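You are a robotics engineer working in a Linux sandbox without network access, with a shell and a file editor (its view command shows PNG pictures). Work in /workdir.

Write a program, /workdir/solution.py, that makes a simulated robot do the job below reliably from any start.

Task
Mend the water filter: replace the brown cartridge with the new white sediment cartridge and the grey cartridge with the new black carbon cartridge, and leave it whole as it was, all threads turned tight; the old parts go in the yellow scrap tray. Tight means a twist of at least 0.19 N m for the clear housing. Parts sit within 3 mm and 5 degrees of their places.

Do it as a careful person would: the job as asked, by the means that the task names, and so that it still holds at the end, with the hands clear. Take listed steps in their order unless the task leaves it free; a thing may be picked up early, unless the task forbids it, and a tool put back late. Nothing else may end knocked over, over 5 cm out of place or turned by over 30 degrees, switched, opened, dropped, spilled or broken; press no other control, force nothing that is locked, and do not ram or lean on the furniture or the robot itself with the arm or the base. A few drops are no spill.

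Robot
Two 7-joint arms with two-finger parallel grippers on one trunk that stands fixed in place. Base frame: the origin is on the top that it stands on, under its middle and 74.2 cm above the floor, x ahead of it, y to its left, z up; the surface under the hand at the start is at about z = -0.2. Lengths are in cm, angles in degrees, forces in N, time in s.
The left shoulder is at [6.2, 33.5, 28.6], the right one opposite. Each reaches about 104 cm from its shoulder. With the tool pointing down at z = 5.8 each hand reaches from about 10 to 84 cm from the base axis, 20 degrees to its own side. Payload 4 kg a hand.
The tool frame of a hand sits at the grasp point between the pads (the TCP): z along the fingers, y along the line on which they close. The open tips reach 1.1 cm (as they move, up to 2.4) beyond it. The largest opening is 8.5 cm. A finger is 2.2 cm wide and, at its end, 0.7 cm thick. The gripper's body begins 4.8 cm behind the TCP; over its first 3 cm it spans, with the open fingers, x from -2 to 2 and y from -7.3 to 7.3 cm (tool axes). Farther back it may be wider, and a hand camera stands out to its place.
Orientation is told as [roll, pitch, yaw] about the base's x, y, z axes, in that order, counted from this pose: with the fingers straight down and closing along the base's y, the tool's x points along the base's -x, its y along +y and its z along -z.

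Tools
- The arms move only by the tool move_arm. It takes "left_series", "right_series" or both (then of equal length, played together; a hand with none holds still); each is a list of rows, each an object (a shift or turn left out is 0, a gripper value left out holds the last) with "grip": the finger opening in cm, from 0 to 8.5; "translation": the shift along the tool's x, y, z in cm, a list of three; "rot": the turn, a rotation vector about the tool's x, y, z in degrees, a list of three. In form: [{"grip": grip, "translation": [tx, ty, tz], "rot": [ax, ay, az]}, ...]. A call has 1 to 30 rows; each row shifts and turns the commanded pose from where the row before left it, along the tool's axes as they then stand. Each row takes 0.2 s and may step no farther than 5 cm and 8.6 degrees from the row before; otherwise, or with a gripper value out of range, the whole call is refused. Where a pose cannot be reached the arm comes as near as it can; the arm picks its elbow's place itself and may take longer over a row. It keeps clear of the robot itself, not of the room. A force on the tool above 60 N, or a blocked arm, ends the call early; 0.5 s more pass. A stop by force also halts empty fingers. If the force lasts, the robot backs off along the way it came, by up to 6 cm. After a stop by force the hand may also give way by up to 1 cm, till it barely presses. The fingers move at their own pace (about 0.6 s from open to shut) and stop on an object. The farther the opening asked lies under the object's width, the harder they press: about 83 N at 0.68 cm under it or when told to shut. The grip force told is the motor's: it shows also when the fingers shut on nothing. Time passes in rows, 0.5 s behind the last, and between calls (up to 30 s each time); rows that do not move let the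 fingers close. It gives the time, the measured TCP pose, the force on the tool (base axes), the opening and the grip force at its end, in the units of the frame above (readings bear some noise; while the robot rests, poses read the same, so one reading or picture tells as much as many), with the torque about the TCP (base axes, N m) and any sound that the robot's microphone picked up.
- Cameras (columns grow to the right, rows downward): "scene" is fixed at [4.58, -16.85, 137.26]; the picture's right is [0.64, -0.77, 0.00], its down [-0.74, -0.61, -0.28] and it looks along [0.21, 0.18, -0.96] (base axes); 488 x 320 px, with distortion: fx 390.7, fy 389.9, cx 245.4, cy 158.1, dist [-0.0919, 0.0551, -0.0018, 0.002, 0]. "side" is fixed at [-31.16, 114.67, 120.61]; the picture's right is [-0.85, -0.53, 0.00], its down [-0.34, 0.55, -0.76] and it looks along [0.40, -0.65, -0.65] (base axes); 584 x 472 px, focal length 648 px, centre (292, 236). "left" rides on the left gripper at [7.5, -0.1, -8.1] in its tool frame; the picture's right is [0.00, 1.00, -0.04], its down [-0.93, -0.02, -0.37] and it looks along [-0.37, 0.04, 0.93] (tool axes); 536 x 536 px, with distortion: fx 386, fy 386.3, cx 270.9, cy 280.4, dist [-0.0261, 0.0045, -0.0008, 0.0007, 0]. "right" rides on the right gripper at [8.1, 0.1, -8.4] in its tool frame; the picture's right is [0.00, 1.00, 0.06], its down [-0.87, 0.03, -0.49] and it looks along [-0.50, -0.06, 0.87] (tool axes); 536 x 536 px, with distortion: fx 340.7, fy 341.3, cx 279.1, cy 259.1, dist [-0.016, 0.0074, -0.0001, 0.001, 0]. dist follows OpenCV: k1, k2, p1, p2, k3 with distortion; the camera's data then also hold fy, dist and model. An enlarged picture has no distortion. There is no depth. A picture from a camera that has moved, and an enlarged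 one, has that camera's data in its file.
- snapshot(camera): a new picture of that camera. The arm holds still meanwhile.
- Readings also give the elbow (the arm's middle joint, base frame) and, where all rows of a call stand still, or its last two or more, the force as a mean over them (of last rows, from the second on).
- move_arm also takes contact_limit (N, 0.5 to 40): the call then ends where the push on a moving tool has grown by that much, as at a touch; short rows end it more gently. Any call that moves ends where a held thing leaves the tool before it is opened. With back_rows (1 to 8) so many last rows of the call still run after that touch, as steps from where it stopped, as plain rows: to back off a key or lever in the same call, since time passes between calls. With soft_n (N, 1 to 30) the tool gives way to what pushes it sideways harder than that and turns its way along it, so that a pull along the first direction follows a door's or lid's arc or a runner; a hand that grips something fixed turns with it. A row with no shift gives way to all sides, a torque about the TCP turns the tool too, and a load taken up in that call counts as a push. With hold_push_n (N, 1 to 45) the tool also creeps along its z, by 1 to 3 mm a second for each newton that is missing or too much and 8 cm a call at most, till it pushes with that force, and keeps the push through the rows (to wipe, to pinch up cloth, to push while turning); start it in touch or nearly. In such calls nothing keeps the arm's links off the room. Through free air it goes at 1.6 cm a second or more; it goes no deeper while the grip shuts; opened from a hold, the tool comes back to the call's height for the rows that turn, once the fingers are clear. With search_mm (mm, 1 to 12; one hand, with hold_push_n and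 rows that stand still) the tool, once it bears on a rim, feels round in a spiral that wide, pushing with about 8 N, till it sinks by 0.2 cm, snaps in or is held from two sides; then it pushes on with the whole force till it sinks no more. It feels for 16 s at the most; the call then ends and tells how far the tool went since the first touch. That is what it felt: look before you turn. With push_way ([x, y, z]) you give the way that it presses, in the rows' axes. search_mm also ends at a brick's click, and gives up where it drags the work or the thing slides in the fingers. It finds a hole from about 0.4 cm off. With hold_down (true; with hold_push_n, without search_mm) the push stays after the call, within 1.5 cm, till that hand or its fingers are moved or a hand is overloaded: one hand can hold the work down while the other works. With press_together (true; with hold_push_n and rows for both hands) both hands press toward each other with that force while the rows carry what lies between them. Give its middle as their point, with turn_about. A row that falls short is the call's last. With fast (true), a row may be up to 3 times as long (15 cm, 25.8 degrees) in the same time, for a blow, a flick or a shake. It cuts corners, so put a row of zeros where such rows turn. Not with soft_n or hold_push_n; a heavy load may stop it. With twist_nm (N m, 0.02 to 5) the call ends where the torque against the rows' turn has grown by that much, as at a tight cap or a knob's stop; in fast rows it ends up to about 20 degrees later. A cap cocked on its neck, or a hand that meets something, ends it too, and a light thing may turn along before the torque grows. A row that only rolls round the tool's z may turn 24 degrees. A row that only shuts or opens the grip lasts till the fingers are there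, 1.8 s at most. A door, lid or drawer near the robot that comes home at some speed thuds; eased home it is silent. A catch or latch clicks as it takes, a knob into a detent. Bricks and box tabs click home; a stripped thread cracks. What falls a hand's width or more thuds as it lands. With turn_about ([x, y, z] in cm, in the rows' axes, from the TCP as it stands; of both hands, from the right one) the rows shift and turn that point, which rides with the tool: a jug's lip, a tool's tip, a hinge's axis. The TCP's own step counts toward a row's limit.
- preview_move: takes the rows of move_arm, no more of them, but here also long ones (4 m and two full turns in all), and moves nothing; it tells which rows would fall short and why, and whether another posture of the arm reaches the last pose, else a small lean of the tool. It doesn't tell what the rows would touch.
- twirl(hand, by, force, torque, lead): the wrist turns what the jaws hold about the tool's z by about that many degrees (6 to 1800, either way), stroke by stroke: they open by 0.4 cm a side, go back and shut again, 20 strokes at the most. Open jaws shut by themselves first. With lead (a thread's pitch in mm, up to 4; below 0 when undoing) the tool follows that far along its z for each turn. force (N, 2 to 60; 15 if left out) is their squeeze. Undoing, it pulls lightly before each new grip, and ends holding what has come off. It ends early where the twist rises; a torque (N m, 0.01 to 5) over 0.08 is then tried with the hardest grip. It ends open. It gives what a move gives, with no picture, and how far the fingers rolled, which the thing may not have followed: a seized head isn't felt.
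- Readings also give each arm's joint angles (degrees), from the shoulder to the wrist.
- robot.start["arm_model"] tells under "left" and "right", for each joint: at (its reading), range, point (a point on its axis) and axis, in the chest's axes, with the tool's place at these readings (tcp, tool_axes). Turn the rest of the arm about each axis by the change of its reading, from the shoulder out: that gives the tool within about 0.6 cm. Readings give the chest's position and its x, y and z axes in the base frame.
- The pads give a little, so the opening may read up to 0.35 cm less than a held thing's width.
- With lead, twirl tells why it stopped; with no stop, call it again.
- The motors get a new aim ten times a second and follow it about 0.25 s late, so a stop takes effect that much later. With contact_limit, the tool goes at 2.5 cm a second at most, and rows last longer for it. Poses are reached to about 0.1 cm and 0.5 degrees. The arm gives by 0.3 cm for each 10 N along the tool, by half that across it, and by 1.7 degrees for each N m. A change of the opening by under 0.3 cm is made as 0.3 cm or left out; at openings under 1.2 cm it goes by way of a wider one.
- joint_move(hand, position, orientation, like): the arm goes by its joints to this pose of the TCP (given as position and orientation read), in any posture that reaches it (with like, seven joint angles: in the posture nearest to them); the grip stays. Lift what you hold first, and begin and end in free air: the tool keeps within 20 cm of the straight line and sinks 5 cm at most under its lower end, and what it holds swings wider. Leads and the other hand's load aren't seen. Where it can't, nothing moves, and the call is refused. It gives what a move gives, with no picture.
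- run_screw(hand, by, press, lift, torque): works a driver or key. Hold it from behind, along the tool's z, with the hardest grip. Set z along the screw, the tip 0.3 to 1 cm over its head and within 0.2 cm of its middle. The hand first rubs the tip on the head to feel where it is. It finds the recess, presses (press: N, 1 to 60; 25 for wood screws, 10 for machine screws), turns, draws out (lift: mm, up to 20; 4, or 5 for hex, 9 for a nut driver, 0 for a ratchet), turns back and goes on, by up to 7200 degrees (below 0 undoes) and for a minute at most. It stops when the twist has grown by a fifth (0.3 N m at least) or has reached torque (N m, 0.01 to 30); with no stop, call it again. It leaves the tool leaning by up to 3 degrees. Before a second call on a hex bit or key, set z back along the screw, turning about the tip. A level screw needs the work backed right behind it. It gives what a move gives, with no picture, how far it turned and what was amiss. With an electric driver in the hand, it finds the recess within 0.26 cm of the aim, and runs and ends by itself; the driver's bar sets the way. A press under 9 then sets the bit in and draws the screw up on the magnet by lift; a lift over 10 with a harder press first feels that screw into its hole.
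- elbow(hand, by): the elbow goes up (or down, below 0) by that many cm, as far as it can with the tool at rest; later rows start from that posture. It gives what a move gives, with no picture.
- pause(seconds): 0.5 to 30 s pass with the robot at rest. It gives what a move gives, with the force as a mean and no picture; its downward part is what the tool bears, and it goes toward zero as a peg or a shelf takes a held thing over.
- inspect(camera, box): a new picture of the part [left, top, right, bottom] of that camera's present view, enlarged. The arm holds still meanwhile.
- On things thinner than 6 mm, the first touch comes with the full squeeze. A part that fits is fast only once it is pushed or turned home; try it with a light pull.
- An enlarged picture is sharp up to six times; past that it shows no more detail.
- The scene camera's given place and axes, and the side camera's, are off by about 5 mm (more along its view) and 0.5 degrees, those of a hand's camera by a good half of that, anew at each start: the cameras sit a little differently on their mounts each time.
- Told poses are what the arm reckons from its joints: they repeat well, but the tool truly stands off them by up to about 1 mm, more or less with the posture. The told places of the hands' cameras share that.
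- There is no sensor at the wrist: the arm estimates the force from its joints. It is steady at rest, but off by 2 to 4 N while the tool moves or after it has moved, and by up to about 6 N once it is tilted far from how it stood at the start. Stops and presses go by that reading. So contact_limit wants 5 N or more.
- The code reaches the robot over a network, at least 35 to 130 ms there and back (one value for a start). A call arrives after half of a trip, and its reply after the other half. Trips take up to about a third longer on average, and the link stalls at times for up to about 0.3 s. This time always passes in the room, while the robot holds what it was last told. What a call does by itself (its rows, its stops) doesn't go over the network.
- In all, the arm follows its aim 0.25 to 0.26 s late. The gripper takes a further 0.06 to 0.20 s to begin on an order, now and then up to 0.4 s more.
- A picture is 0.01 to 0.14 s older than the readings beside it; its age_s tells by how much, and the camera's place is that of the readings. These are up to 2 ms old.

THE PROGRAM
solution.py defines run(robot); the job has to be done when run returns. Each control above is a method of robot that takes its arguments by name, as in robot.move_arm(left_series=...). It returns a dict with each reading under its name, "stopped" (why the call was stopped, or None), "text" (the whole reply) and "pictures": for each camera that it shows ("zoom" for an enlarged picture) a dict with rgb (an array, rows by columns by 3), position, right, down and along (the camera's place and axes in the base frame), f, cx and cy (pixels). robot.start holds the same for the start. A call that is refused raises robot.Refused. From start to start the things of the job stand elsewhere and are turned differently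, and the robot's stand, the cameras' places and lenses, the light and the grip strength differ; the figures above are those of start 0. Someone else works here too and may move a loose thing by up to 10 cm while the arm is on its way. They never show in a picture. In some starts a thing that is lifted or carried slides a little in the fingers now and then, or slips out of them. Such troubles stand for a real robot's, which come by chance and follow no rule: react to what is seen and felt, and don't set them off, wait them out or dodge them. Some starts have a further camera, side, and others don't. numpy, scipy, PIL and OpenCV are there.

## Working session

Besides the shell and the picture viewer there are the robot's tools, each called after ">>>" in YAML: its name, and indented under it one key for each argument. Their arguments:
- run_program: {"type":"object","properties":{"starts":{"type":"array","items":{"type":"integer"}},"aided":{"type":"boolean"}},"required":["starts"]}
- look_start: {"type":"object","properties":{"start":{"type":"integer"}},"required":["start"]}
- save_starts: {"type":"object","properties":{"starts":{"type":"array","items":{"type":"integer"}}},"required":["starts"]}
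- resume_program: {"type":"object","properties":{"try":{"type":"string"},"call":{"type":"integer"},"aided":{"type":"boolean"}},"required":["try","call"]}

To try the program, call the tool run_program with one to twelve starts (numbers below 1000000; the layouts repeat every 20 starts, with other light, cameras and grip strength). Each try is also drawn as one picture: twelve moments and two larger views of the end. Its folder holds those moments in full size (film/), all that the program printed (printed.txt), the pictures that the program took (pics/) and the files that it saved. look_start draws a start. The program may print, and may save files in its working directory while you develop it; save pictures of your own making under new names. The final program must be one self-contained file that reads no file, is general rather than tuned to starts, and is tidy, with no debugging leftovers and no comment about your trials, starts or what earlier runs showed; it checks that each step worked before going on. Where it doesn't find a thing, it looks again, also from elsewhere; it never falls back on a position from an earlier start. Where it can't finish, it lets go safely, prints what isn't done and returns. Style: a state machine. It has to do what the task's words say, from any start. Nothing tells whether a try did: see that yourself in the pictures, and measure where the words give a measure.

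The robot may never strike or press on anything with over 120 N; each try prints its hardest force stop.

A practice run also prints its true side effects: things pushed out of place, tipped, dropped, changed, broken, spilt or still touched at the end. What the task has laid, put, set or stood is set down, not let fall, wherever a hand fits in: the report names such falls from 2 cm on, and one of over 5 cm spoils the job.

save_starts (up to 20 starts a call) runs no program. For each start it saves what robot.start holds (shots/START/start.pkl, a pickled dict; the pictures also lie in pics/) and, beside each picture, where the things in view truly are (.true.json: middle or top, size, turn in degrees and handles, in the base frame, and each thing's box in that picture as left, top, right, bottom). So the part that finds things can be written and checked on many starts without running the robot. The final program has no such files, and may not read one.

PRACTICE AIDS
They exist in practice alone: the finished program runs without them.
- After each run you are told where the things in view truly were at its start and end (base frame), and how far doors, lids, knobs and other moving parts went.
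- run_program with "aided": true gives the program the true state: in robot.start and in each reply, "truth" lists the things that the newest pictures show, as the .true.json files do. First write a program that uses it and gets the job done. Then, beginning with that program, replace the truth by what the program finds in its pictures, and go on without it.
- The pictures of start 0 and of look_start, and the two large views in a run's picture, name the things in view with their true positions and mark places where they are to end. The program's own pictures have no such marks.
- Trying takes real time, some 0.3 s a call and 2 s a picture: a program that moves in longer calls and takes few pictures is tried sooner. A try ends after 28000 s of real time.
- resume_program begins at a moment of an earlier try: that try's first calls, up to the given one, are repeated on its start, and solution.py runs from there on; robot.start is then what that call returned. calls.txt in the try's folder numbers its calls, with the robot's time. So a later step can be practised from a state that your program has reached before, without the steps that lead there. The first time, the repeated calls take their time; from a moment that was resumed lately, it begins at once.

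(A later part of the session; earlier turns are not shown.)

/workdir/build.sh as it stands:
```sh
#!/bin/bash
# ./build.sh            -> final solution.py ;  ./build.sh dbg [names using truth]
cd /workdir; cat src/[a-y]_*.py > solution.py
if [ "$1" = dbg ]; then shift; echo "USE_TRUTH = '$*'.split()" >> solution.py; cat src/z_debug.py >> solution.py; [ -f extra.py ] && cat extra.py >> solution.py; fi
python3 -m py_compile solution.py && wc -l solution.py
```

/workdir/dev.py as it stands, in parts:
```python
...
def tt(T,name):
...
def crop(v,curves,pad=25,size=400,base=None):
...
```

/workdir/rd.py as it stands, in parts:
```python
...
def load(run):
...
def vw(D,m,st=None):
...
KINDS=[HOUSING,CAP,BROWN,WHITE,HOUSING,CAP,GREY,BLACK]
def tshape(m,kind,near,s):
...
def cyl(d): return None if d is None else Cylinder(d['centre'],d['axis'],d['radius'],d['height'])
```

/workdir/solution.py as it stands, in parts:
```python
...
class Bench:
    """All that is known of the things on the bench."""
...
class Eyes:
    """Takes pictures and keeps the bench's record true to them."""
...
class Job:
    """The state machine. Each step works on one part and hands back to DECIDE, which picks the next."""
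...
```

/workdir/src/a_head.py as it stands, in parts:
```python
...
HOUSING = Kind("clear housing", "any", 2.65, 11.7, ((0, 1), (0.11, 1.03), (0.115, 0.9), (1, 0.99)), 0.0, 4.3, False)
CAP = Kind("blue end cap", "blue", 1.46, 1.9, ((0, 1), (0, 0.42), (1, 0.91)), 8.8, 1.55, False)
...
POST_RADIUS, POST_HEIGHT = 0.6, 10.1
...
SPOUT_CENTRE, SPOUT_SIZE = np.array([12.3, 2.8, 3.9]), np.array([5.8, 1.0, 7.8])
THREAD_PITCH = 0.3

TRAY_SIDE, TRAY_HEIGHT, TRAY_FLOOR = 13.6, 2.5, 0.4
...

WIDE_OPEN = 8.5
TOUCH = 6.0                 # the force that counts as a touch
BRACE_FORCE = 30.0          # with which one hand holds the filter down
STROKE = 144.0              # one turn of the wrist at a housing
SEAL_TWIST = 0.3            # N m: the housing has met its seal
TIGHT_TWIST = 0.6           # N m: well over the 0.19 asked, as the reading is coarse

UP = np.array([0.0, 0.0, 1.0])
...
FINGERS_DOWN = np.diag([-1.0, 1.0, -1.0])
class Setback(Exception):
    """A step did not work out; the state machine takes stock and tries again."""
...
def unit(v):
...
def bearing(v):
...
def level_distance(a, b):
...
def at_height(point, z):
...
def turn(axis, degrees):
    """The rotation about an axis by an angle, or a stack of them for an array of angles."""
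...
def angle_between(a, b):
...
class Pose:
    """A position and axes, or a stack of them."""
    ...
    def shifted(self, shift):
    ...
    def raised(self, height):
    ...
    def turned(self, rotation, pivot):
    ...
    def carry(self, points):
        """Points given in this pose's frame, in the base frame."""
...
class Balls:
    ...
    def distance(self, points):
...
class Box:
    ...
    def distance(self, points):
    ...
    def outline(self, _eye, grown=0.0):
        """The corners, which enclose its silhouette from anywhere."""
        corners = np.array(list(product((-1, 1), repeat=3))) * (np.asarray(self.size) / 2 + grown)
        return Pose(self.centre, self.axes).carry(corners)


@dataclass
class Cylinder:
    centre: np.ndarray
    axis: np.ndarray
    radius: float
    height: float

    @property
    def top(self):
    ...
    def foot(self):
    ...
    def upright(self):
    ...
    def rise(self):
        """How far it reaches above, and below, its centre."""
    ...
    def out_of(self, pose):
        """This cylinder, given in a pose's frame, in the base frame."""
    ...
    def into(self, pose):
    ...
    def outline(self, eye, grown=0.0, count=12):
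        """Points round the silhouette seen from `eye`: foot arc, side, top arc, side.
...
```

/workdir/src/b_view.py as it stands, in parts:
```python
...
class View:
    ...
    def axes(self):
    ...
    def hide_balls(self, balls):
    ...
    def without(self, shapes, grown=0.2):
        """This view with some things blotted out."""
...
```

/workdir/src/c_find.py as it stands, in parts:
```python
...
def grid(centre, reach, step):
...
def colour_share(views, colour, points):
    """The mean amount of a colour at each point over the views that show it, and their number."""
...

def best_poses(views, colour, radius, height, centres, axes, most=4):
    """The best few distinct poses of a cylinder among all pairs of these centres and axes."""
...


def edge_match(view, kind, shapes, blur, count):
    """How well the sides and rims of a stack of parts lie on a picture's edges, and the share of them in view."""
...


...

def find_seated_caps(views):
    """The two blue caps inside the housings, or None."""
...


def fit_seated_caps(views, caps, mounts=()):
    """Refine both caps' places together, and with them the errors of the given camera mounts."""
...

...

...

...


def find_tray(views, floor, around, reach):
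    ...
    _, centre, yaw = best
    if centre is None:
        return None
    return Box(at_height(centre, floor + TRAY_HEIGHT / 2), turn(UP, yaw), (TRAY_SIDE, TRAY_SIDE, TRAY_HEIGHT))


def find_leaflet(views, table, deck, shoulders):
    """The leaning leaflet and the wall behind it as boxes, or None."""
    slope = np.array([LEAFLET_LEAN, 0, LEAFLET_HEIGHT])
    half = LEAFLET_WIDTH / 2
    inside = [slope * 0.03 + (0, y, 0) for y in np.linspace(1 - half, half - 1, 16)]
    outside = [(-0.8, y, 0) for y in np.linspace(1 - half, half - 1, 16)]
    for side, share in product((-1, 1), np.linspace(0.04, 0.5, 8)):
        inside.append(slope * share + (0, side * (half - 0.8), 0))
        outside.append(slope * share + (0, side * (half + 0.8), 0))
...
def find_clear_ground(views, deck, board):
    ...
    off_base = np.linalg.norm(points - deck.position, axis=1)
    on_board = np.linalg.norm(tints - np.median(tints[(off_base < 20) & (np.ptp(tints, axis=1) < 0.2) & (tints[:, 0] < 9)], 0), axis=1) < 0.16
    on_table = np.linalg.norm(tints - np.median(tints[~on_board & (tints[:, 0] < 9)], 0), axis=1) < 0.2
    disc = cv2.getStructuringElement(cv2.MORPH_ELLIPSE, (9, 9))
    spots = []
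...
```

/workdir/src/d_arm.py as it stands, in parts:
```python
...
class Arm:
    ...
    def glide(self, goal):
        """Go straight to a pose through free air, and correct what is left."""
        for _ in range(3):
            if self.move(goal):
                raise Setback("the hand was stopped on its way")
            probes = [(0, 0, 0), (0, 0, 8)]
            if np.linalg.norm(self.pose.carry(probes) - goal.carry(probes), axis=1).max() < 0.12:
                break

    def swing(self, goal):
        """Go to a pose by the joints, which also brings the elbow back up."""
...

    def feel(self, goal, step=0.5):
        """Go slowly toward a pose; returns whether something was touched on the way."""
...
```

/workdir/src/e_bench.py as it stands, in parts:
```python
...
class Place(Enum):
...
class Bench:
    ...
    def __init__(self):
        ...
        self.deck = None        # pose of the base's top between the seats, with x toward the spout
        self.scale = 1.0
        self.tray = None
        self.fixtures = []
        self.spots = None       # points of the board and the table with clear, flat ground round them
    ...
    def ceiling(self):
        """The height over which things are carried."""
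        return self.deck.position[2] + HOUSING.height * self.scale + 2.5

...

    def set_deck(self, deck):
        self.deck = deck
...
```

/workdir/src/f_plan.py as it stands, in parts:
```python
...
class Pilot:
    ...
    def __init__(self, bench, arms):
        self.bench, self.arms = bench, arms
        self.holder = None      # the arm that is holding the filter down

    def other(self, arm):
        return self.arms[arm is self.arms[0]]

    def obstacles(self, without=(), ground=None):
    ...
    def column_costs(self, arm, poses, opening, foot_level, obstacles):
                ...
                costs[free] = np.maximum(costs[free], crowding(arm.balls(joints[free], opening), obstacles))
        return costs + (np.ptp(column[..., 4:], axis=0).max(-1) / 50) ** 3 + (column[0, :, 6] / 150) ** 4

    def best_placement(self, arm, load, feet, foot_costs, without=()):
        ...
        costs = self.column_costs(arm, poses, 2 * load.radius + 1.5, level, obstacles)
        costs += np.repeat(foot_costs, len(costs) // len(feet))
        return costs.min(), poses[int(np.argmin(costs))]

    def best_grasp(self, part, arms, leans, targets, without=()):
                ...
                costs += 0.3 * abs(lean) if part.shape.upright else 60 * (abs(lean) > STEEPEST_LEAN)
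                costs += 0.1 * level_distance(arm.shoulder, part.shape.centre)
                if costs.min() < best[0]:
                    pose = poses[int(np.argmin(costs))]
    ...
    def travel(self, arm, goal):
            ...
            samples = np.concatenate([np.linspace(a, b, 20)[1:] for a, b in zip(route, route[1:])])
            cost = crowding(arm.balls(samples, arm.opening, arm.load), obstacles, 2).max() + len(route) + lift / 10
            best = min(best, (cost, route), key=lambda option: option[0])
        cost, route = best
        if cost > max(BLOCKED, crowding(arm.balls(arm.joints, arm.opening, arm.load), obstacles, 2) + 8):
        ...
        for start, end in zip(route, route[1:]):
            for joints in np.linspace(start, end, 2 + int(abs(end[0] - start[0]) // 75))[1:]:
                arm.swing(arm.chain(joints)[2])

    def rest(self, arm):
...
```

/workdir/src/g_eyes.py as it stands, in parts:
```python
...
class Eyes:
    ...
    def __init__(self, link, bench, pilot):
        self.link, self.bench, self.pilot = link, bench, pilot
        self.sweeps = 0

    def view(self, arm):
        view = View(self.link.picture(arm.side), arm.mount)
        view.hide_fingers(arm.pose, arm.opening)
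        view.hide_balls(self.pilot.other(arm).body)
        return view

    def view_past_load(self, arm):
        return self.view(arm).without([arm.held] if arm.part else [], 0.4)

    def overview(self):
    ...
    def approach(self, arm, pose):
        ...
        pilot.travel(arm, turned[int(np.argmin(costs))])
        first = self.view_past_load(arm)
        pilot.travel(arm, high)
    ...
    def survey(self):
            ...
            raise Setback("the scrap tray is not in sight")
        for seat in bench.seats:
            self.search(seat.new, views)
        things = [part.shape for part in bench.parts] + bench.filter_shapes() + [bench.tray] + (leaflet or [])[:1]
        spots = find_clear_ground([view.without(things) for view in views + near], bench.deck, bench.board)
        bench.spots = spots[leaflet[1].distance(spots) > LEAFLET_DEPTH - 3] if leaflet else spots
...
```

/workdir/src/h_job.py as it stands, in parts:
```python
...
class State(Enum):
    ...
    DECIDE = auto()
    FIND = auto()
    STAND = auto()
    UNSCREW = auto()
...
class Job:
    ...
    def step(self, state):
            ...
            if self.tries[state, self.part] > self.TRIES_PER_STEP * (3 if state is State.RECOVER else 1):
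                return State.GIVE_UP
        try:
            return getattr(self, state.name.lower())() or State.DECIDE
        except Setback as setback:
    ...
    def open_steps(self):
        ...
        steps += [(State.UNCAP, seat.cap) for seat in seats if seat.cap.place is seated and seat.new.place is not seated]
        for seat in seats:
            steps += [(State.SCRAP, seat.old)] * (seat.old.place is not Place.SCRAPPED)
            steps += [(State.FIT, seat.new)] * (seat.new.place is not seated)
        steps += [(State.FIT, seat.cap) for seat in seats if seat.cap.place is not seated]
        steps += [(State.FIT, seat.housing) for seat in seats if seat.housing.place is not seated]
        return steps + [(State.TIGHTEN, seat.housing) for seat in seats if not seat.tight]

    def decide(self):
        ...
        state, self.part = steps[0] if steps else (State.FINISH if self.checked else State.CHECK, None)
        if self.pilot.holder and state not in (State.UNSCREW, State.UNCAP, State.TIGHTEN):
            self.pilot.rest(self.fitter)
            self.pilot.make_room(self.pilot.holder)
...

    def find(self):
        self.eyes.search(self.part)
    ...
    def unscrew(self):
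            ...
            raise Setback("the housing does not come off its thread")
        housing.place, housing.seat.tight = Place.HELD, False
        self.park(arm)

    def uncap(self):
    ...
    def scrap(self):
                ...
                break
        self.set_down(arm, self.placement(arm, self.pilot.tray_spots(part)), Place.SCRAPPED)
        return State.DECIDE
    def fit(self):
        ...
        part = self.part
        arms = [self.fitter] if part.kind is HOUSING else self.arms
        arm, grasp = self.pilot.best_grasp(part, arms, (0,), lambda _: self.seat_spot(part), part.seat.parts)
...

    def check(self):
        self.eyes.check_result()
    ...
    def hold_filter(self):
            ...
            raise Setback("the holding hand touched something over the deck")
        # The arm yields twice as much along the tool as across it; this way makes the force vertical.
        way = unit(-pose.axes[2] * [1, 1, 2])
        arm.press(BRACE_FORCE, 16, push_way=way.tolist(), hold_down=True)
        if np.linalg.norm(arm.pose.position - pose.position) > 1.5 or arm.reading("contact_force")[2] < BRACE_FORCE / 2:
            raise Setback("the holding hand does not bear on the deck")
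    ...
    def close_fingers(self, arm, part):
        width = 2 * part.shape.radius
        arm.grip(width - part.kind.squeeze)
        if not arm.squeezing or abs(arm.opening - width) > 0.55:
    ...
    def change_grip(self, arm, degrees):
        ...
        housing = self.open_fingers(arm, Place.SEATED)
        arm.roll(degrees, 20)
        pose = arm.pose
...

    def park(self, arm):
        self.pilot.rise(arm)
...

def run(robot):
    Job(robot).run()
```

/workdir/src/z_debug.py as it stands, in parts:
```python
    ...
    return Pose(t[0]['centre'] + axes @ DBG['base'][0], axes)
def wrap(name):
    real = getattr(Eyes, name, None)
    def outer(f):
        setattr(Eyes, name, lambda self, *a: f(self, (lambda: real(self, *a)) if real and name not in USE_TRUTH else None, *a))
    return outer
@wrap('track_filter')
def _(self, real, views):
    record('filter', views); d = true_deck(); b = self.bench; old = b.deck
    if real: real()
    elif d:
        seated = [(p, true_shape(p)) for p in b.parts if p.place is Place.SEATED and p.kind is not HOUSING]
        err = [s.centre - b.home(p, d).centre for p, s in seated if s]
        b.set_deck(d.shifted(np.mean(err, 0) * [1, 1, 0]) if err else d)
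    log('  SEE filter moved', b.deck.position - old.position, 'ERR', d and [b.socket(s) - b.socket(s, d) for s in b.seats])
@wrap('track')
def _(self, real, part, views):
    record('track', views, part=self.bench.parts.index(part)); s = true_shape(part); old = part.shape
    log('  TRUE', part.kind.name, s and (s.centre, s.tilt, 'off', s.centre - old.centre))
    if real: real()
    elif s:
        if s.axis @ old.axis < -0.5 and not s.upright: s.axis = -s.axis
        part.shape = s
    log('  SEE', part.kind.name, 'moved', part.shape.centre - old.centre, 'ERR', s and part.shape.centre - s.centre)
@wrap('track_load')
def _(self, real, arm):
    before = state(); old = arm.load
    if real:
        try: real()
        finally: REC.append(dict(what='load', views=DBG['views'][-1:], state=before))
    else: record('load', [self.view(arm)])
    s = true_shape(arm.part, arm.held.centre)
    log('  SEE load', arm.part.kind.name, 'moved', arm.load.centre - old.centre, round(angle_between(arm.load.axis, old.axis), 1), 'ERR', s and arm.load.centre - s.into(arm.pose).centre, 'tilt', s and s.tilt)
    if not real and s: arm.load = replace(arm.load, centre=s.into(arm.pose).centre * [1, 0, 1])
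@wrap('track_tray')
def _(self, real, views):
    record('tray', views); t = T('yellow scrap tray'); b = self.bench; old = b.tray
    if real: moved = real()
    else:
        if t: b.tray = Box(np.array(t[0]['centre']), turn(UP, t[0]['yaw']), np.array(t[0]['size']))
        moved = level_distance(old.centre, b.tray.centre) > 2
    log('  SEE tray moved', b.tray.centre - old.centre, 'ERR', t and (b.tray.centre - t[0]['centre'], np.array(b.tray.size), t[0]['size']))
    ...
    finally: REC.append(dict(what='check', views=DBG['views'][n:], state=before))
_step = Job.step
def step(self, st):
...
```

```bash
cd /workdir && python3 - <<'E'
import glob,json,numpy as np
out=[];names={}
for d in sorted(glob.glob('shots/*'),key=lambda d:int(d.split('/')[1])):
    T=[]
    for f in glob.glob(d+'/**/*.true.json',recursive=True):
        t=json.load(open(f)); T+=t['things'] if isinstance(t,dict) else t
    g=lambda n:[np.array(t['centre']) for t in T if t['name']==n][0]
    for t in T: names.setdefault(t['name'],set()).add(int(d.split('/')[1]))
    p,q,b=g('brown cartridge'),g('grey cartridge'),g('water filter base')
    out.append(round(float((b-(p+q)/2)[:2]@(q-p)[:2]/np.linalg.norm(q-p)),1))
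print(out); print({k:len(v) for k,v in names.items()})
E
python3 - <<'E'
import os; os.chdir('/workdir')
p='src/a_head.py'; s=open(p).read()
s=s.replace('''SEAL_TWIST = 0.3            # N m: the housing has met its seal
TIGHT_TWIST = 0.6 ''','''TIGHT_TWIST = 0.5 ''')
s=s.replace('''WIDE_OPEN = 8.5
''','''WIDE_OPEN = 8.5
SQUEEZE = 1.0               # how far under a part's width the fingers are told to close
RECOGNISED = 0.24           # the likeness from which on a part counts as seen
''')
s=s.replace("THREAD_PITCH = 0.3\n","THREAD_PITCH, THREAD_LENGTH = 0.3, 0.6\n")
open(p,'w').write(s)

p='src/c_find.py'; s=open(p).read()
old=s[s.index("def find_seated_caps"):s.index("def fit_seated_caps")]
s=s.replace(old,'''def pair_up(options):
    """The best of some pairs of scored blue shapes that are spaced like the filter's seats, or None."""
    pairs = [(one + other, a, b) for (one, a), (other, b) in options if 8.8 < level_distance(a.centre, b.centre) < 13]
    return max(pairs, key=lambda pair: pair[0])[1:] if pairs else None


def find_seated_caps(views):
    """The two blue caps inside the housings, or None."""
    places = grid([42, 0, 0], 36, 0.6)
    centres = np.concatenate([places + UP * z for z in np.arange(13.0, 17.6, 0.75)])
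    found = [option for option in best_poses(views, "blue", 1.6, 2.0, centres, most=6) if option[0] > 0.35]
    return pair_up((a, b) for a, b in combinations(found, 2) if abs(a[1].centre[2] - b[1].centre[2]) < 1.6)


''')
old=s[s.index("def best_poses"):s.index("def edge_match")]
s=s.replace(old,'''def best_poses(views, colour, radius, height, centres, most):
    """The best few distinct upright cylinders of a colour about these centres, each with its score."""
    probes = centres[:, None] + 0.8 * radius * turn(UP, np.arange(0, 360, 90))[..., 0]
    centres = centres[colour_share(views, colour, probes)[0].mean(1) > 0.12]
    scores = outline_score(views, colour, Cylinder(centres, UP, radius, height)) if len(centres) else np.zeros(1)
    found = []
    while len(found) < most and scores.max() > 0.1:
        best = int(np.argmax(scores))
        found.append((float(scores[best]), Cylinder(centres[best], UP, radius, height)))
        scores[np.linalg.norm(centres - centres[best], axis=1) < 2 * radius] = 0
    return found


''')
old=s[s.index("    if centre is None:\n        return None\n    return Box(at_height(centre, floor"):s.index("def find_leaflet")]
s=s.replace(old,'''    if centre is None:
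        return None

    def tray(change):
        return Box(at_height(centre, floor + TRAY_HEIGHT / 2) + change[:3], turn(UP, yaw + change[3]),
                   np.array([TRAY_SIDE + change[4], TRAY_SIDE + change[5], TRAY_HEIGHT]))

    change, support = fit_curves(lambda change: [(view, "yellow", tray(change).contour(view.origin)) for view in views],
                                 [1, 1, 0.4, 5, 1.5, 1.5], (1.3, 0.7, 0.4, 0.25))
    return tray(change) if support > 0.4 else None


''')
s=s.replace('''    on_board = np.linalg.norm(tints - np.median(tints[(off_base < 20) & (np.ptp(tints, axis=1) < 0.2) & (tints[:, 0] < 9)], 0), axis=1) < 0.16
    on_table = np.linalg.norm(tints - np.median(tints[~on_board & (tints[:, 0] < 9)], 0), axis=1) < 0.2
''','''    seen, grey = ~hidden.all(0), np.ptp(tints, axis=1) < 0.2
    on_board = np.linalg.norm(tints - np.median(tints[seen & grey & (off_base < 20)], 0), axis=1) < 0.16
    on_table = np.linalg.norm(tints - np.median(tints[seen & ~on_board], 0), axis=1) < 0.2
''')
open(p,'w').write(s)

p='src/a_head.py'; s=open(p).read()
s=s.replace('''        return Pose(self.centre, self.axes).carry(corners)
''','''        return Pose(self.centre, self.axes).carry(corners)

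    def contour(self, eye):
        """Points round the silhouette of a level box seen from above, its corners left out."""
        half, eye = np.asarray(self.size) / 2, (eye - self.centre) @ self.axes
        points = []
        for x, y in ((1, 0), (0, 1), (-1, 0), (0, -1)):
            level = -1 if eye[:2] @ (x, y) > half[:2] @ np.abs((x, y)) else 1
            points += [(x - y * run, y + x * run, level) for run in np.linspace(-0.75, 0.75, 14)]
        return Pose(self.centre, self.axes).carry(points * half)
''')
open(p,'w').write(s)

p='src/e_bench.py'; s=open(p).read()
s=s.replace("HOUSING.height * self.scale + 2.5","HOUSING.height * self.scale + 3.5")
s=s.replace('''        self.scale = 1.0
''','''        self.scale = 1.0
        self.in_doubt = False   # whether the filter or the tray has left its place
''')
s=s.replace('''    def set_deck(self''','''    def marks(self, seat, deck=None):
        """The blue things that show at a seat: its cap, and its ring unless the housing covers it."""
        return ([self.home(seat.cap, deck)] * (seat.cap.place is Place.SEATED)
                + [self.ring(seat, deck)] * (seat.housing.place is not Place.SEATED))

    def in_tray(self, part):
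        offset = (part.shape.centre - self.tray.centre) @ self.tray.axes
        return bool(np.all(np.abs(offset[:2]) < self.tray.size[:2] / 2 - 1))

    def set_deck(self''')
open(p,'w').write(s)

p='src/d_arm.py'; s=open(p).read()
old=s[s.index("    def swing(self"):s.index("    def feel(self")]
s=s.replace(old,'''    def swing(self, start, end):
        """Go from one set of joint angles to another, in legs on which the tool keeps near a straight line."""
        poses = self.chain(np.linspace(start, end, 9))[2]
        path = poses.position
        stray = np.linalg.norm(path - np.linspace(path[0], path[-1], 9), axis=1).max()
        if stray > 10 or path[:, 2].min() < path[[0, -1], 2].min() - 2.5:
            self.swing(start, (start + end) / 2)
            self.swing((start + end) / 2, end)
            return
        angles = Rotation.from_matrix(poses.axes[-1] @ FINGERS_DOWN).as_euler("xyz", degrees=True)
        if self.act("joint_move", hand=self.side, position=path[-1].tolist(), orientation=angles.tolist(),
                    like=end.tolist()):
            raise Setback("the arm was stopped on its way")

''')
open(p,'w').write(s)

p='src/f_plan.py'; s=open(p).read()
s=s.replace('''            for joints in np.linspace(start, end, 2 + int(abs(end[0] - start[0]) // 75))[1:]:
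                arm.swing(arm.chain(joints)[2])
''','''            arm.swing(start, end)
''')
s=s.replace('''is holding the filter down

''','''is holding the filter down
        self.variety = 0.0      # grows when a step fails, so that it is not tried the same way again
        self.random = np.random.default_rng(0)

''',1)
s=s.replace('''        return costs + (np.ptp(column''','''        costs += self.variety * self.random.random(len(costs))
        return costs + (np.ptp(column''')
s=s.replace('''            cost = crowding(arm.balls(samples, arm.opening, arm.load), obstacles, 2).max() + len(route) + lift / 10
''','''            cost = crowding(arm.balls(samples, arm.opening, arm.load), obstacles, 2).max() + len(route) + lift / 10
            cost += 0.3 * self.variety * self.random.random()
''')
s=s.replace('''                costs += 0.1 * level_distance(arm.shoulder, part.shape.centre)
''','''                costs += 0.1 * level_distance(arm.shoulder, part.shape.centre) + self.variety * self.random.random()
''')
s=s.replace('''        costs += np.repeat(foot_costs, len(costs) // len(feet))
''','''        costs += np.repeat(foot_costs + self.variety * self.random.random(len(feet)), len(costs) // len(feet))
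''')
open(p,'w').write(s)

p='src/g_eyes.py'; s=open(p).read()
s=s.replace('''        view.hide_balls(self.pilot.other(arm).body)
        return view

    def view_past_load(self, arm):
        return self.view(arm).without([arm.held] if arm.part else [], 0.4)
''','''        view.hide_balls(self.pilot.other(arm).body)
        if arm.part:
            self.track_load(arm, view)
        return view.without([arm.held], 0.3) if arm.part and arm.part.kind is not HOUSING else view
''')
s=s.replace("self.view_past_load(arm)","self.view(arm)")
s=s.replace('''        self.sweeps = 0
''','''        self.sweeps = 0
        self.false_leads = []
''')
s=s.replace('''        for seat in bench.seats:
            self.search(seat.new, views)
        things = [part.shape for part in bench.parts] + bench.filter_shapes() + [bench.tray] + (leaflet or [])[:1]
''','''        for seat in reversed(bench.seats):
            self.pick_out(seat.new, views, bench.deck.position, 50)
        things = [part.shape for part in bench.parts if part.place is not Place.LOST]
        things += bench.filter_shapes() + [bench.tray] + (leaflet or [])[:1]
''')
s=s.rstrip('\n')+'''

    def track_filter(self, views):
        """Correct the filter's pose by its blue caps and rings."""
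        bench = self.bench
        cartridges = [part.shape for seat in bench.seats for part in (seat.old, seat.new) if part.place is Place.SEATED]
        caps = [seat.cap.shape for seat in bench.seats if seat.cap.place is Place.SEATED]
        low_views = [view.without(cartridges + caps + [bench.post(seat) for seat in bench.seats]) for view in views]

        def deck(change):
            return Pose(bench.deck.position + at_height(change, 0), turn(UP, change[2]) @ bench.deck.axes)

        def curves(change):
            return [(view, "blue", mark.outline(view.origin))
                    for seat in bench.seats for mark in bench.marks(seat, deck(change))
                    for view in (views if mark.foot[2] > bench.deck.position[2] + 1 else low_views)]

        change, support = fit_curves(curves, [0.5, 0.5, 3])
        if support < 0.45:
            bench.in_doubt = True
            raise Setback("the filter is not where it was")
        bench.set_deck(deck(change))

    def track_tray(self, views):
        bench = self.bench
        tray = find_tray(views, bench.tray.centre[2] - TRAY_HEIGHT / 2, bench.tray.centre, 15)
        if tray is None:
            bench.in_doubt = True
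            raise Setback("the scrap tray is not where it was")
        bench.tray = tray

    def relocate(self):
        """Find the filter and the tray anew, near where they were."""
        bench = self.bench
        views = self.look_at(bench.deck.position + UP * 3, 4)
        marks = [bench.marks(seat)[0] for seat in bench.seats]
        found = [best_poses(views, "blue", mark.radius, mark.height, grid(mark.centre, 16, 0.3), 4) for mark in marks]
        pair = pair_up((a, b) for a, b in product(*found) if (b[1].centre - a[1].centre) @ bench.deck.axes[:, 0] > 0)
        if pair:
            first, second = (at_height(mark.centre, bench.deck.position[2]) for mark in pair)
            bench.set_deck(Pose((first + second) / 2, turn(UP, bearing(second - first))))
        self.track_filter(views)
        self.track_tray(self.look_at(bench.tray.centre, 3))
        bench.in_doubt = False

    def track(self, part, views):
        """Correct the pose of a part that lies about; it may have been moved a little way."""
        shape = part.shape
        tilts = [] if shape.upright else [0.05 * UP, 0.08 * np.cross(UP, shape.axis)]
        score, shape = refine(views, part.kind, shape, np.diag([0.5, 0.5, 0.3]), tilts)
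        if score > RECOGNISED:
            part.shape = shape
        elif not self.pick_out(part, views, part.shape.centre, 13):
            part.place = Place.LOST
            raise Setback(f"the {part.kind.name} is not where it was")

    def track_load(self, arm, view):
        """See how the held part sits in the fingers by now: it may have slid down, or swung as well."""
        kind, held, pose = arm.part.kind, arm.held, arm.pose
        centres = held.centre - np.outer(np.arange(-1, kind.bite, 0.05), UP)
        scores = likeness([view], kind, replace(held, centre=centres, axis=np.tile(held.axis, (len(centres), 1))), 0.06, 24)
        slid = replace(held, centre=centres[np.argmax(scores - 0.01 * np.abs(centres[:, 2] - held.centre[2]))])
        across = np.cross(pose.axes[:, 1], held.axis)
        score, swung = refine([view], kind, slid, [0.6 * across, 0.8 * held.axis], [0.2 * across])
        if max(score, scores.max()) > RECOGNISED / 2:
            arm.load = (swung if score > scores.max() + 0.12 else slid).into(pose)

    def likeliest(self, part, views, around, reach):
        """The likeliest pose of a part near a point, on the table, the board or the filter, and its likeness."""
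        bench = self.bench
        points = grid(at_height(around, 0), reach, 0.6)
        ground = np.concatenate([points + UP * bench.table, points + UP * bench.board])
        on_deck = points + UP * bench.deck.position[2]
        on_deck = on_deck[bench.filter_shapes()[0].distance(on_deck) < 3]
        ground = np.concatenate([ground, on_deck, on_deck - UP * 1.2, on_deck - UP * 2.4])
        taken = bench.things([part]) + self.false_leads + [bench.ground(bench.table)]
        return find_part(views, part.kind, bench.upright(part.kind, around), ground, taken)

    def pick_out(self, part, views, around, reach):
        """Whether the pictures show the part lying about near a point; if so, that is noted."""
        score, shape = self.likeliest(part, views, around, reach)
        if score > RECOGNISED:
            part.shape, part.place = shape, Place.LOOSE
        return score > RECOGNISED

    def on_seat(self, part, views):
        """The part's shape if the pictures show it on or just over its seat, or None."""
        score, shape = refine(views, part.kind, self.bench.home(part), np.diag([0.1, 0.1, 0.7]), [])
        return shape if score > RECOGNISED else None

    def search(self, part):
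        """Look for a part where it was last, and then all over the bench."""
        bench, seat = self.bench, part.seat
        if part.shape is not None:
            last = part.shape.centre
            views = self.look_at(at_height(last, bench.board + 3), 4)
            shape = self.on_seat(part, views) if level_distance(last, bench.socket(seat)) < 3 else None
            if shape:
                to_fit = part is seat.new or (part is seat.cap and seat.new.place is Place.SEATED)
                part.shape, part.place = shape, Place.LOOSE if to_fit else Place.SEATED
            if shape or self.pick_out(part, views, last, 22):
                return
        _, lead = self.likeliest(part, self.sweep() + [self.overview()], bench.deck.position, 50)
        if lead is None or not self.pick_out(part, self.look_at(lead.centre, 3), lead.centre, 15):
            self.false_leads += [lead] if lead else []
            raise Setback(f"the {part.kind.name} is not in sight")
        self.false_leads.clear()

    def check_result(self):
        """See that both housings are right down and that the old cartridges are in the tray."""
        bench = self.bench
        views = self.look_at(bench.tray.centre + UP * 3, 3)
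        self.track_tray(views)
        for seat in bench.seats:
            self.track(seat.old, views)
            seat.old.place = Place.SCRAPPED if bench.in_tray(seat.old) else Place.LOOSE
        views = self.look_at(bench.deck.position + UP * 6, 3)
        self.track_filter(views)
        for seat in bench.seats:
            shape = self.on_seat(seat.housing, views)
            if shape and shape.foot[2] > bench.deck.position[2] + 0.4:
                seat.tight = False


'''
open(p,'w').write(s)

p='src/h_job.py'; s=open(p).read()
s=s.replace("    FIND = auto()\n","    RELOCATE = auto()\n    FIND = auto()\n")
s=s.replace('''                return State.GIVE_UP
        try:''','''                return State.GIVE_UP
            self.pilot.variety = 4.0 * min(self.tries[state, self.part] - 1, 4)
        try:''')
s=s.replace('''        steps += [(State.FIT, seat.housing) for seat in seats if seat.housing.place is not seated]
        return steps + [(State.TIGHTEN, seat.housing) for seat in seats if not seat.tight]
''','''        for seat in seats:
            steps += [(State.FIT, seat.housing)] * (seat.housing.place is not seated)
            steps += [(State.TIGHTEN, seat.housing)] * (not seat.tight)
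        return steps
''')
s=s.replace('''        if self.pilot.holder and state not in (State.UNSCREW, State.UNCAP, State.TIGHTEN):
''','''        if self.bench.in_doubt:
            state = State.RELOCATE
        braced = state in (State.UNSCREW, State.UNCAP, State.TIGHTEN) or (state is State.FIT and self.part.kind is HOUSING)
        if self.pilot.holder and not braced:
''')
s=s.replace('''    def find(self):''','''    def relocate(self):
        self.eyes.relocate()

    def find(self):''')
s=s.replace('''        housing.place, housing.seat.tight = Place.HELD, False
''','''        housing.place, housing.seat.tight = Place.HELD, False
        arm.load.centre[2] -= THREAD_LENGTH
''')
old=s[s.index("        for _ in range(3):\n            pose = self.placement(arm, self.pilot.tray_spots"):s.index("        self.set_down(arm, self.placement(arm, self.pilot.tray_spots")]
s=s.replace(old,'''        for _ in range(3):
            self.lift(arm)
            planned, pose = self.bench.tray.centre, self.placement(arm, self.pilot.tray_spots(part))
            self.eyes.track_tray(self.eyes.approach(arm, self.pilot.aloft(arm, pose)))
            if level_distance(planned, self.bench.tray.centre) < 2:
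                break
''')
old=s[s.index("        arms = [self.fitter] if part.kind is HOUSING else self.arms"):s.index("    def check(self)")]
s=s.replace(old,'''        if part.kind is HOUSING:
            self.hold_filter()
        arms = [self.fitter] if part.kind is HOUSING else self.arms
        arm, grasp = self.pilot.best_grasp(part, arms, (0,), lambda _: self.seat_spot(part), part.seat.parts)
        if arm is None:
            return State.STAND
        self.take(arm, part, grasp)
        self.lift(arm)
        self.lower_onto_seat(arm, part)
        if part.kind is HOUSING:
            arm.press(8, 4, search_mm=4)
            part.place = Place.SEATED
            return State.TIGHTEN
        if part.kind is CAP and not any(arm.press(force) for force in (22, 33, 44)):
            raise Setback("the cap did not snap home")
        self.let_go(arm, Place.SEATED)
        return State.DECIDE

    def tighten(self):
        """Screw a housing down until it twice running withstands the twist."""
        arm, housing = self.fitter, self.part
        if arm.part is not housing:
            self.take(arm, housing, self.start_of_stroke(housing, 1))
        for _ in range(9):
            start, rolled, stopped = arm.pose, 0, False
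            while rolled < STROKE - 8:
                stopped_before, rolled_before = stopped, rolled
                stopped = arm.roll(STROKE - rolled, 1 if stopped else 2, THREAD_PITCH, twist_nm=TIGHT_TWIST)
                rolled = angle_between(start.axes[:, 0], arm.pose.axes[:, 0]) if stopped else STROKE
                if stopped and "torque" not in stopped:
                    raise Setback("the hand was stopped while turning the housing")
                if stopped and stopped_before and rolled < rolled_before + 5:
                    self.let_go(arm, Place.SEATED)
                    housing.seat.tight = True
                    return
            self.change_grip(arm, -rolled)
        if not arm.feel(arm.pose.raised(1.2), 0.1):
            housing.place = Place.HELD
        raise Setback("the housing does not get tight")

''')
s=s.replace('''        # The arm yields twice as much along the tool as across it; this way makes the force vertical.
        way = unit(-pose.axes[2] * [1, 1, 2])
        arm.press(BRACE_FORCE, 16, push_way=way.tolist(), hold_down=True)
''','''        arm.press(BRACE_FORCE, 16, push_way=(-UP @ pose.axes).tolist(), soft_n=2, hold_down=True)
''')
s=s.replace("arm.grip(width - part.kind.squeeze)","arm.grip(width - SQUEEZE)")
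s=s.replace("arm.roll(degrees, 20)","arm.roll(degrees, 12)")
old=s[s.index("    def park(self, arm)"):s.index("def run(robot)")]
s=s.replace(old,'''    def lift(self, arm):
        """Raise the held part over everything and see how it sits in the fingers."""
        self.pilot.rise(arm)
        self.eyes.view(arm)

    def park(self, arm):
        self.lift(arm)
        self.set_down(arm, self.placement(arm, self.parking(arm.part)(arm)), Place.LOOSE)

    def set_down(self, arm, pose, place):
        """Carry the held part to where this pose would put it, and lower it until it stands."""
        bench, target = self.bench, arm.load.out_of(pose)
        if level_distance(arm.pose.position, pose.position) > 0.3 or angle_between(arm.pose.axes[:, 0], pose.axes[:, 0]) > 3:
            self.pilot.travel(arm, self.pilot.aloft(arm, pose))
        self.eyes.view(arm)
        pose = aligned(arm.pose, arm.load, target)
        if not (arm.feel(pose.raised(1.3)) or arm.feel(pose.raised(-2), 0.15)):
            raise Setback("the part found nothing to stand on")
        if self.height_over(arm, target, 1.0) > 1.0:
            bench.spots = bench.spots[np.linalg.norm((bench.spots - target.centre)[:, :2], axis=1) > 6]
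            raise Setback("something is in the way of setting the part down")
        self.let_go(arm, place)

    def height_over(self, arm, target, expected):
        """How far the held part is over its target; if that is more than expected, it may have slid."""
        if arm.held.centre[2] - target.centre[2] > expected:
            self.eyes.view(arm)
        return arm.held.centre[2] - target.centre[2]

    def lower_onto_seat(self, arm, part):
        bench = self.bench
        if part.kind is HOUSING:
            tallest, rest, pose = CAP.seat_level + CAP.height, 1.5, self.start_of_stroke(part, 1)
        else:
            tallest, rest, pose = POST_HEIGHT, 0.7, self.placement(arm, self.seat_spot(part), part.seat.parts)
        entry = (tallest - part.kind.seat_level) * bench.scale
        self.eyes.track_filter(self.eyes.approach(arm, self.pilot.aloft(arm, pose)))
        home = bench.home(part)
        pose = aligned(arm.pose, arm.load, home)
        arm.glide(pose.raised(entry + 3))
        for _ in range(3):
            for height, step in ((entry + 0.8, 0.5), (entry - 0.8, 0.15), (min(1.6, entry - 0.9), 0.5), (-1.2, 0.15)):
                if arm.pose.position[2] > pose.position[2] + height and arm.feel(pose.raised(height), step):
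                    break
            if self.height_over(arm, home, rest) < rest:
                return
            arm.press(8, search_mm=4)
            pose = pose.shifted(at_height(arm.pose.position - pose.position, 0))
        raise Setback(f"the {part.kind.name} does not go down onto its seat")


def aligned(pose, load, target):
    """The pose nearest to a given one that puts a held part at the target."""
    held = load.out_of(pose)
    tilt = Rotation.from_rotvec(np.cross(held.axis, target.axis)).as_matrix()
    return pose.turned(tilt, held.centre).shifted(target.centre - held.centre)


''')
open(p,'w').write(s)
E
./build.sh
```

```text
[1.1, 1.1, 1.1, 1.1, 1.1, 1.1, 1.1, 1.1, 1.2, 1.1, 1.1, 1.3, 1.1, 1.1, 1.3, 1.2, 1.2, 1.1, 1.2, 1.1, 1.1, 1.1, 1.1, 1.1, 1.1, 1.1, 1.1, 1.1, 1.2, 1.2, 1.1, 1.3, 1.1, 1.0, 1.3, 1.1, 1.2, 1.1, 1.2, 1.1]
{'white sediment cartridge': 40, 'black carbon cartridge': 40, 'blue end cap': 40, 'clear housing': 40, 'brown cartridge': 40, 'grey cartridge': 40, 'scrap': 40, 'water filter leaflet': 39, 'water filter base': 40, 'yellow scrap tray': 39, 'grey board': 38}
1860 solution.py
```

```bash
cd /workdir && python3 - <<'E'
p='src/z_debug.py'; s=open(p).read()
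old=s[s.index("def wrap(name)"):s.index("_step = Job.step")]
s=s.replace(old,'''def wrap(name):
    real = getattr(Eyes, name)
    def outer(f):
        setattr(Eyes, name, lambda self, *a: f(self, lambda: real(self, *a), *a))
    return outer
_fit, _refine, _find = fit_curves, refine, find_part
def fit_curves(*a):
    r = _fit(*a); DBG['sup'] = round(r[1], 2); return r
def refine(*a):
    r = _refine(*a); DBG['score'] = round(r[0], 2); return r
def find_part(*a):
    r = _find(*a); DBG['score'] = round(r[0], 2); return r
@wrap('track_filter')
def _(self, real, views):
    record('filter', views); d = true_deck(); b = self.bench; old = b.deck
    try: real()
    finally: log('  SEE filter', DBG['sup'], 'moved', (b.deck.position - old.position)[:2], 'ERR', d and np.ravel([(b.socket(s) - b.socket(s, d))[:2] for s in b.seats]))
@wrap('track')
def _(self, real, part, views):
    record('track', views, part=self.bench.parts.index(part)); s = true_shape(part); old = part.shape
    try: real()
    finally: log('  SEE', part.kind.name, DBG['score'], 'moved', part.shape.centre - old.centre, 'ERR', s and (part.shape.centre - s.centre, s.tilt))
@wrap('track_load')
def _(self, real, arm, view):
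    record('load', [view]); old = arm.load; real(); s = true_shape(arm.part, arm.held.centre)
    log('  SEE load', arm.part.kind.name, DBG['score'], 'moved', arm.load.centre - old.centre, round(angle_between(arm.load.axis, old.axis), 1), 'ERR', s and (arm.load.centre - s.into(arm.pose).centre, s.tilt))
@wrap('track_tray')
def _(self, real, views):
    record('tray', views); t = T('yellow scrap tray'); b = self.bench; old = b.tray
    try: real()
    finally: log('  SEE tray', DBG['sup'], 'moved', b.tray.centre - old.centre, 'ERR', t and (b.tray.centre - t[0]['centre'], np.sort(b.tray.size) - np.sort(t[0]['size'])))
@wrap('likeliest')
def _(self, real, part, views, around, reach):
    record('search', views, part=self.bench.parts.index(part), around=around, reach=reach); t0 = time.process_time(); score, shape = real(); s = true_shape(part)
    log('  SEE search', part.kind.name, round(score, 2), shape and (shape.centre, shape.axis), 'TRUE', s and (s.centre, s.tilt), 'cpu', round(time.process_time() - t0))
    return score, shape
@wrap('on_seat')
def _(self, real, part, views):
    record('seat', views, part=self.bench.parts.index(part)); r = real()
    log('  SEE seat', part.kind.name, DBG['score'], r and r.centre - self.bench.home(part).centre); return r
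''')
open(p,'w').write(s)
p='build.sh'; s=open(p).read()
s=s.replace('''shift; echo "USE_TRUTH = '$*'.split()" >> solution.py; ''','')
open(p,'w').write(s)
E
cat >> rd.py <<'E'
import dev
SC={}
_fit,_ref=dev.fit_curves,dev.refine
def _f(*a):
    r=_fit(*a); SC['sup']=round(r[1],2); return r
def _r(*a):
    r=_ref(*a); SC['score']=round(r[0],2); SC.setdefault('all',[]).append(r); return r
dev.fit_curves,dev.refine=_f,_r
def shp(d): return Box(**d) if 'size' in d else cyl(d)
def bench(st):
    b=Bench(); b.scale=st['scale']; b.deck=Pose(**st['deck']); b.tray=Box(**st['tray']); b.tray.size=np.array(b.tray.size); b.fixtures=[shp(f) for f in st['fixtures']]; b.spots=st['spots']
    for p,(pl,sh) in zip(b.parts,st['parts']): p.place=Place[pl]; p.shape=cyl(sh)
    return b
def views(D,r):
    out=[]
    for m in r['views']:
        v=vw(D,m,r['state']); L=r['state']['loads'].get(m['cam'])
        if L and KINDS[L[0]] is not HOUSING and r['what']!='load': v=v.without([cyl(L[1]).out_of(v.pose)],0.3)
        out.append(v)
    return out
E
cat > t10.py <<'E'
from rd import *
for run in sys.argv[2:]:
  D=load(run); print(run)
  for i,r in enumerate(D['rec']):
    if r['what'] not in sys.argv[1] or not r['views']: continue
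    b=bench(r['state']); E=Eyes(None,b,None); V=views(D,r); t=time.time(); m=r['views'][-1]; out=None; SC['all']=[]
    try:
        if r['what']=='filter':
            E.track_filter(V); nb=bench(D['rec'][i+1]['state'] if i+1<len(D['rec']) else D['end']); out=np.ravel([(b.socket(s)-nb.socket(s))[:2] for s in b.seats])
        if r['what']=='tray':
            E.track_tray(V); T=tt(m['truth'],'yellow scrap tray')[0]; out=b.tray.centre-T['centre'],b.tray.size,T['size']
        if r['what'] in('search','lost'):
            p=b.parts[r['part']]; a=r.get('around',b.deck.position if r['what']=='search' else p.shape.centre)
            sc,sh=E.likeliest(p,V,a,r.get('reach',50 if r['what']=='search' else 22)); tr=[x for x in (tshape(m,p.kind,sh.centre,b.scale) for m in r['views']) if x][-1]
            out=p.kind.name,round(sc,2),sh.centre-tr.centre,sh.axis,tr.tilt,'false',max([round(x[0],2) for x in SC['all'] if np.linalg.norm(x[1].centre-tr.centre)>1]+[0])
    except Setback as e: out=e
    print(i,r['what'],m['n'],SC.get('sup'),out,'%.1fs'%(time.time()-t))
E
python3 t10.py filter,tray,search,lost 014_start0 014_start7 015_start3 | sed 's/array//g'
```

```text
014_start0
0 search 44 None ('white sediment cartridge', 0.53, ([ 0.06, -0.04,  0.04]), ([0., 0., 1.]), 0, 'false', 0.29) 4.9s
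1 search 44 None ('black carbon cartridge', 0.46, ([ 0.06,  0.03, -0.16]), ([0., 0., 1.]), 0, 'false', 0.21) 4.0s
2 filter 49 0.93 [0. 0. 0. 0.] 0.1s
3 filter 60 0.87 [0.03 0.06 0.06 0.06] 0.1s
5 filter 107 0.89 [0.02 0.01 0.09 0.01] 0.2s
7 filter 153 0.96 [0.03 0.07 0.06 0.07] 0.2s
9 filter 171 0.92 [0.14 0.01 0.13 0.01] 0.2s
11 filter 195 0.81 [ 0.06  0.07 -0.01  0.07] 0.1s
12 tray 204 0.96 (([ 0.18, -0.14,  0.4 ]), ([12.57, 13.71,  2.5 ]), [13.1, 14.3, 2.4]) 0.2s
15 filter 226 0.92 [0.07 0.08 0.1  0.08] 0.1s
17 filter 242 0.89 [ 0.06 -0.05  0.09 -0.05] 0.2s
18 tray 251 0.93 (([ 0.03, -0.05, -0.1 ]), ([12.92, 13.93,  2.5 ]), [13.1, 14.3, 2.4]) 0.1s
21 filter 274 0.91 [0.05 0.01 0.12 0.01] 0.1s
24 filter 298 0.97 [0.07 0.17 0.13 0.17] 0.1s
27 filter 323 0.91 [0.07 0.01 0.15 0.01] 0.2s
30 filter 347 0.67 [0.08 0.11 0.09 0.11] 0.2s
35 filter 392 0.72 [0.01 0.04 0.12 0.04] 0.2s
37 filter 407 0.96 [0.   0.06 0.07 0.07] 0.1s
38 filter 421 0.84 [-0.01  0.12  0.07  0.13] 0.1s
39 filter 464 0.88 [-0.06  0.11  0.07  0.11] 0.1s
40 filter 477 0.85 [-0.05  0.15  0.1   0.16] 0.1s
41 filter 490 0.8 [-0.04  0.12  0.1   0.12] 0.1s
42 filter 503 0.84 [-0.05  0.13  0.1   0.14] 0.1s
43 filter 516 0.83 [-0.04  0.13  0.1   0.14] 0.1s
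44 filter 529 0.83 [-0.06  0.12  0.09  0.12] 0.1s
014_start7
0 search 44 0.83 ('white sediment cartridge', 0.51, ([ 0.04, -0.07, -0.02]), ([0., 0., 1.]), 0, 'false', 0.36) 4.4s
1 search 44 0.83 ('black carbon cartridge', 0.36, ([ 0.12, -0.06, -0.21]), ([ 0.99, -0.09, -0.07]), 90, 'false', 0.27) 3.7s
4 lost 63 0.83 ('black carbon cartridge', 0.39, ([ 0.33, -0.34, -0.56]), ([-0.35,  0.92, -0.19]), 116, 'false', 0.28) 2.0s
015_start3
0 filter 9 0.6 [ 0.03 -0.1   0.16 -0.1 ] 0.2s
1 filter 20 0.35 the filter is not where it was 0.1s
```

```bash
cd /workdir && cat > t11.py <<'E'
from rd import *
I=[]
for a in sys.argv[1:]:
    run,i=a.split(':'); D=load(run); r=D['rec'][int(i)]
    b=bench(r['state']); E=Eyes(None,b,None); V=views(D,r); SC['all']=[]
    p=b.parts[r['part']]; a=r.get('around',b.deck.position if r['what']=='search' else p.shape.centre)
    sc,sh=E.likeliest(p,V,a,r.get('reach',50 if r['what']=='search' else 22))
    for s,x in sorted(SC['all'],key=lambda x:-x[0])[:4]:
        st=replace(x,centre=x.centre[None],axis=x.axis[None]); M=np.array([edge_match(v,p.kind,st,.06,24) for v in V])[...,0]
        print(round(s,2),x.centre,x.axis,M[M[:,1]>.3,0])
        I.append(crop(V[int(np.argmax(M[:,0]*M[:,1]))],[x.outline(V[int(np.argmax(M[:,0]*M[:,1]))].origin)]))
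mont(I,4,1100)
E
python3 t11.py 014_start0:0 014_start7:0 014_start7:1 014_start7:4
```

```text
0.53 [32.76 34.36  5.24] [0. 0. 1.] [0.38 0.68 0.61 0.73 0.63 0.22]
0.29 [51.3  19.96  1.56] [0.96 0.02 0.28] [0.35 0.29 0.35 0.04 0.25 0.36]
0.25 [36.82 -7.27  4.36] [1.   0.01 0.09] [0.15 0.32 0.32 0.38 0.11 0.03 0.3  0.45]
0.25 [36.82 -7.25  4.35] [-1.   0.  -0.1] [0.15 0.3  0.32 0.38 0.11 0.03 0.31 0.45]
0.51 [36.84 25.03  4.78] [0. 0. 1.] [0.71 0.65 0.7  0.73 0.63 0.02]
0.36 [ 39.37 -16.07   3.24] [ 0.99  0.15 -0.  ] [0.12 0.4  0.34 0.55 0.37 0.18 0.47]
0.31 [ 39.37 -16.06   3.77] [-0.99 -0.12  0.01] [0.09 0.3  0.27 0.51 0.34 0.18 0.42]
0.28 [ 36.21 -13.77   3.9 ] [-0.18  0.98 -0.13] [0.06 0.08 0.14 0.6  0.36 0.3  0.17 0.41]
0.37 [60.19 19.99  0.78] [-0.91  0.17 -0.38] [0.43 0.54 0.33 0.28 0.4 ]
0.36 [60.52 19.94  0.89] [ 0.99 -0.09 -0.07] [0.53 0.47 0.47 0.26 0.17]
0.27 [56.64 20.31  0.58] [ 0.94 -0.12  0.32] [0.31 0.38 0.32 0.32 0.14]
0.27 [56.62 20.36  0.63] [-0.94  0.14 -0.31] [0.31 0.4  0.3  0.32 0.13]
0.39 [39.23 10.36  3.24] [-0.35  0.92 -0.19] [0.4  0.39 0.5 ]
0.28 [37.13  7.09  4.4 ] [0.82 0.44 0.37] [0.16 0.44 0.35]
0.25 [37.36 -4.03  5.84] [ 0.01  0.81 -0.59] [0.41 0.15 0.1 ]
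0.22 [40.02 10.33  1.42] [-0.44  0.89 -0.1 ] [0.19 0.26 0.28]
```

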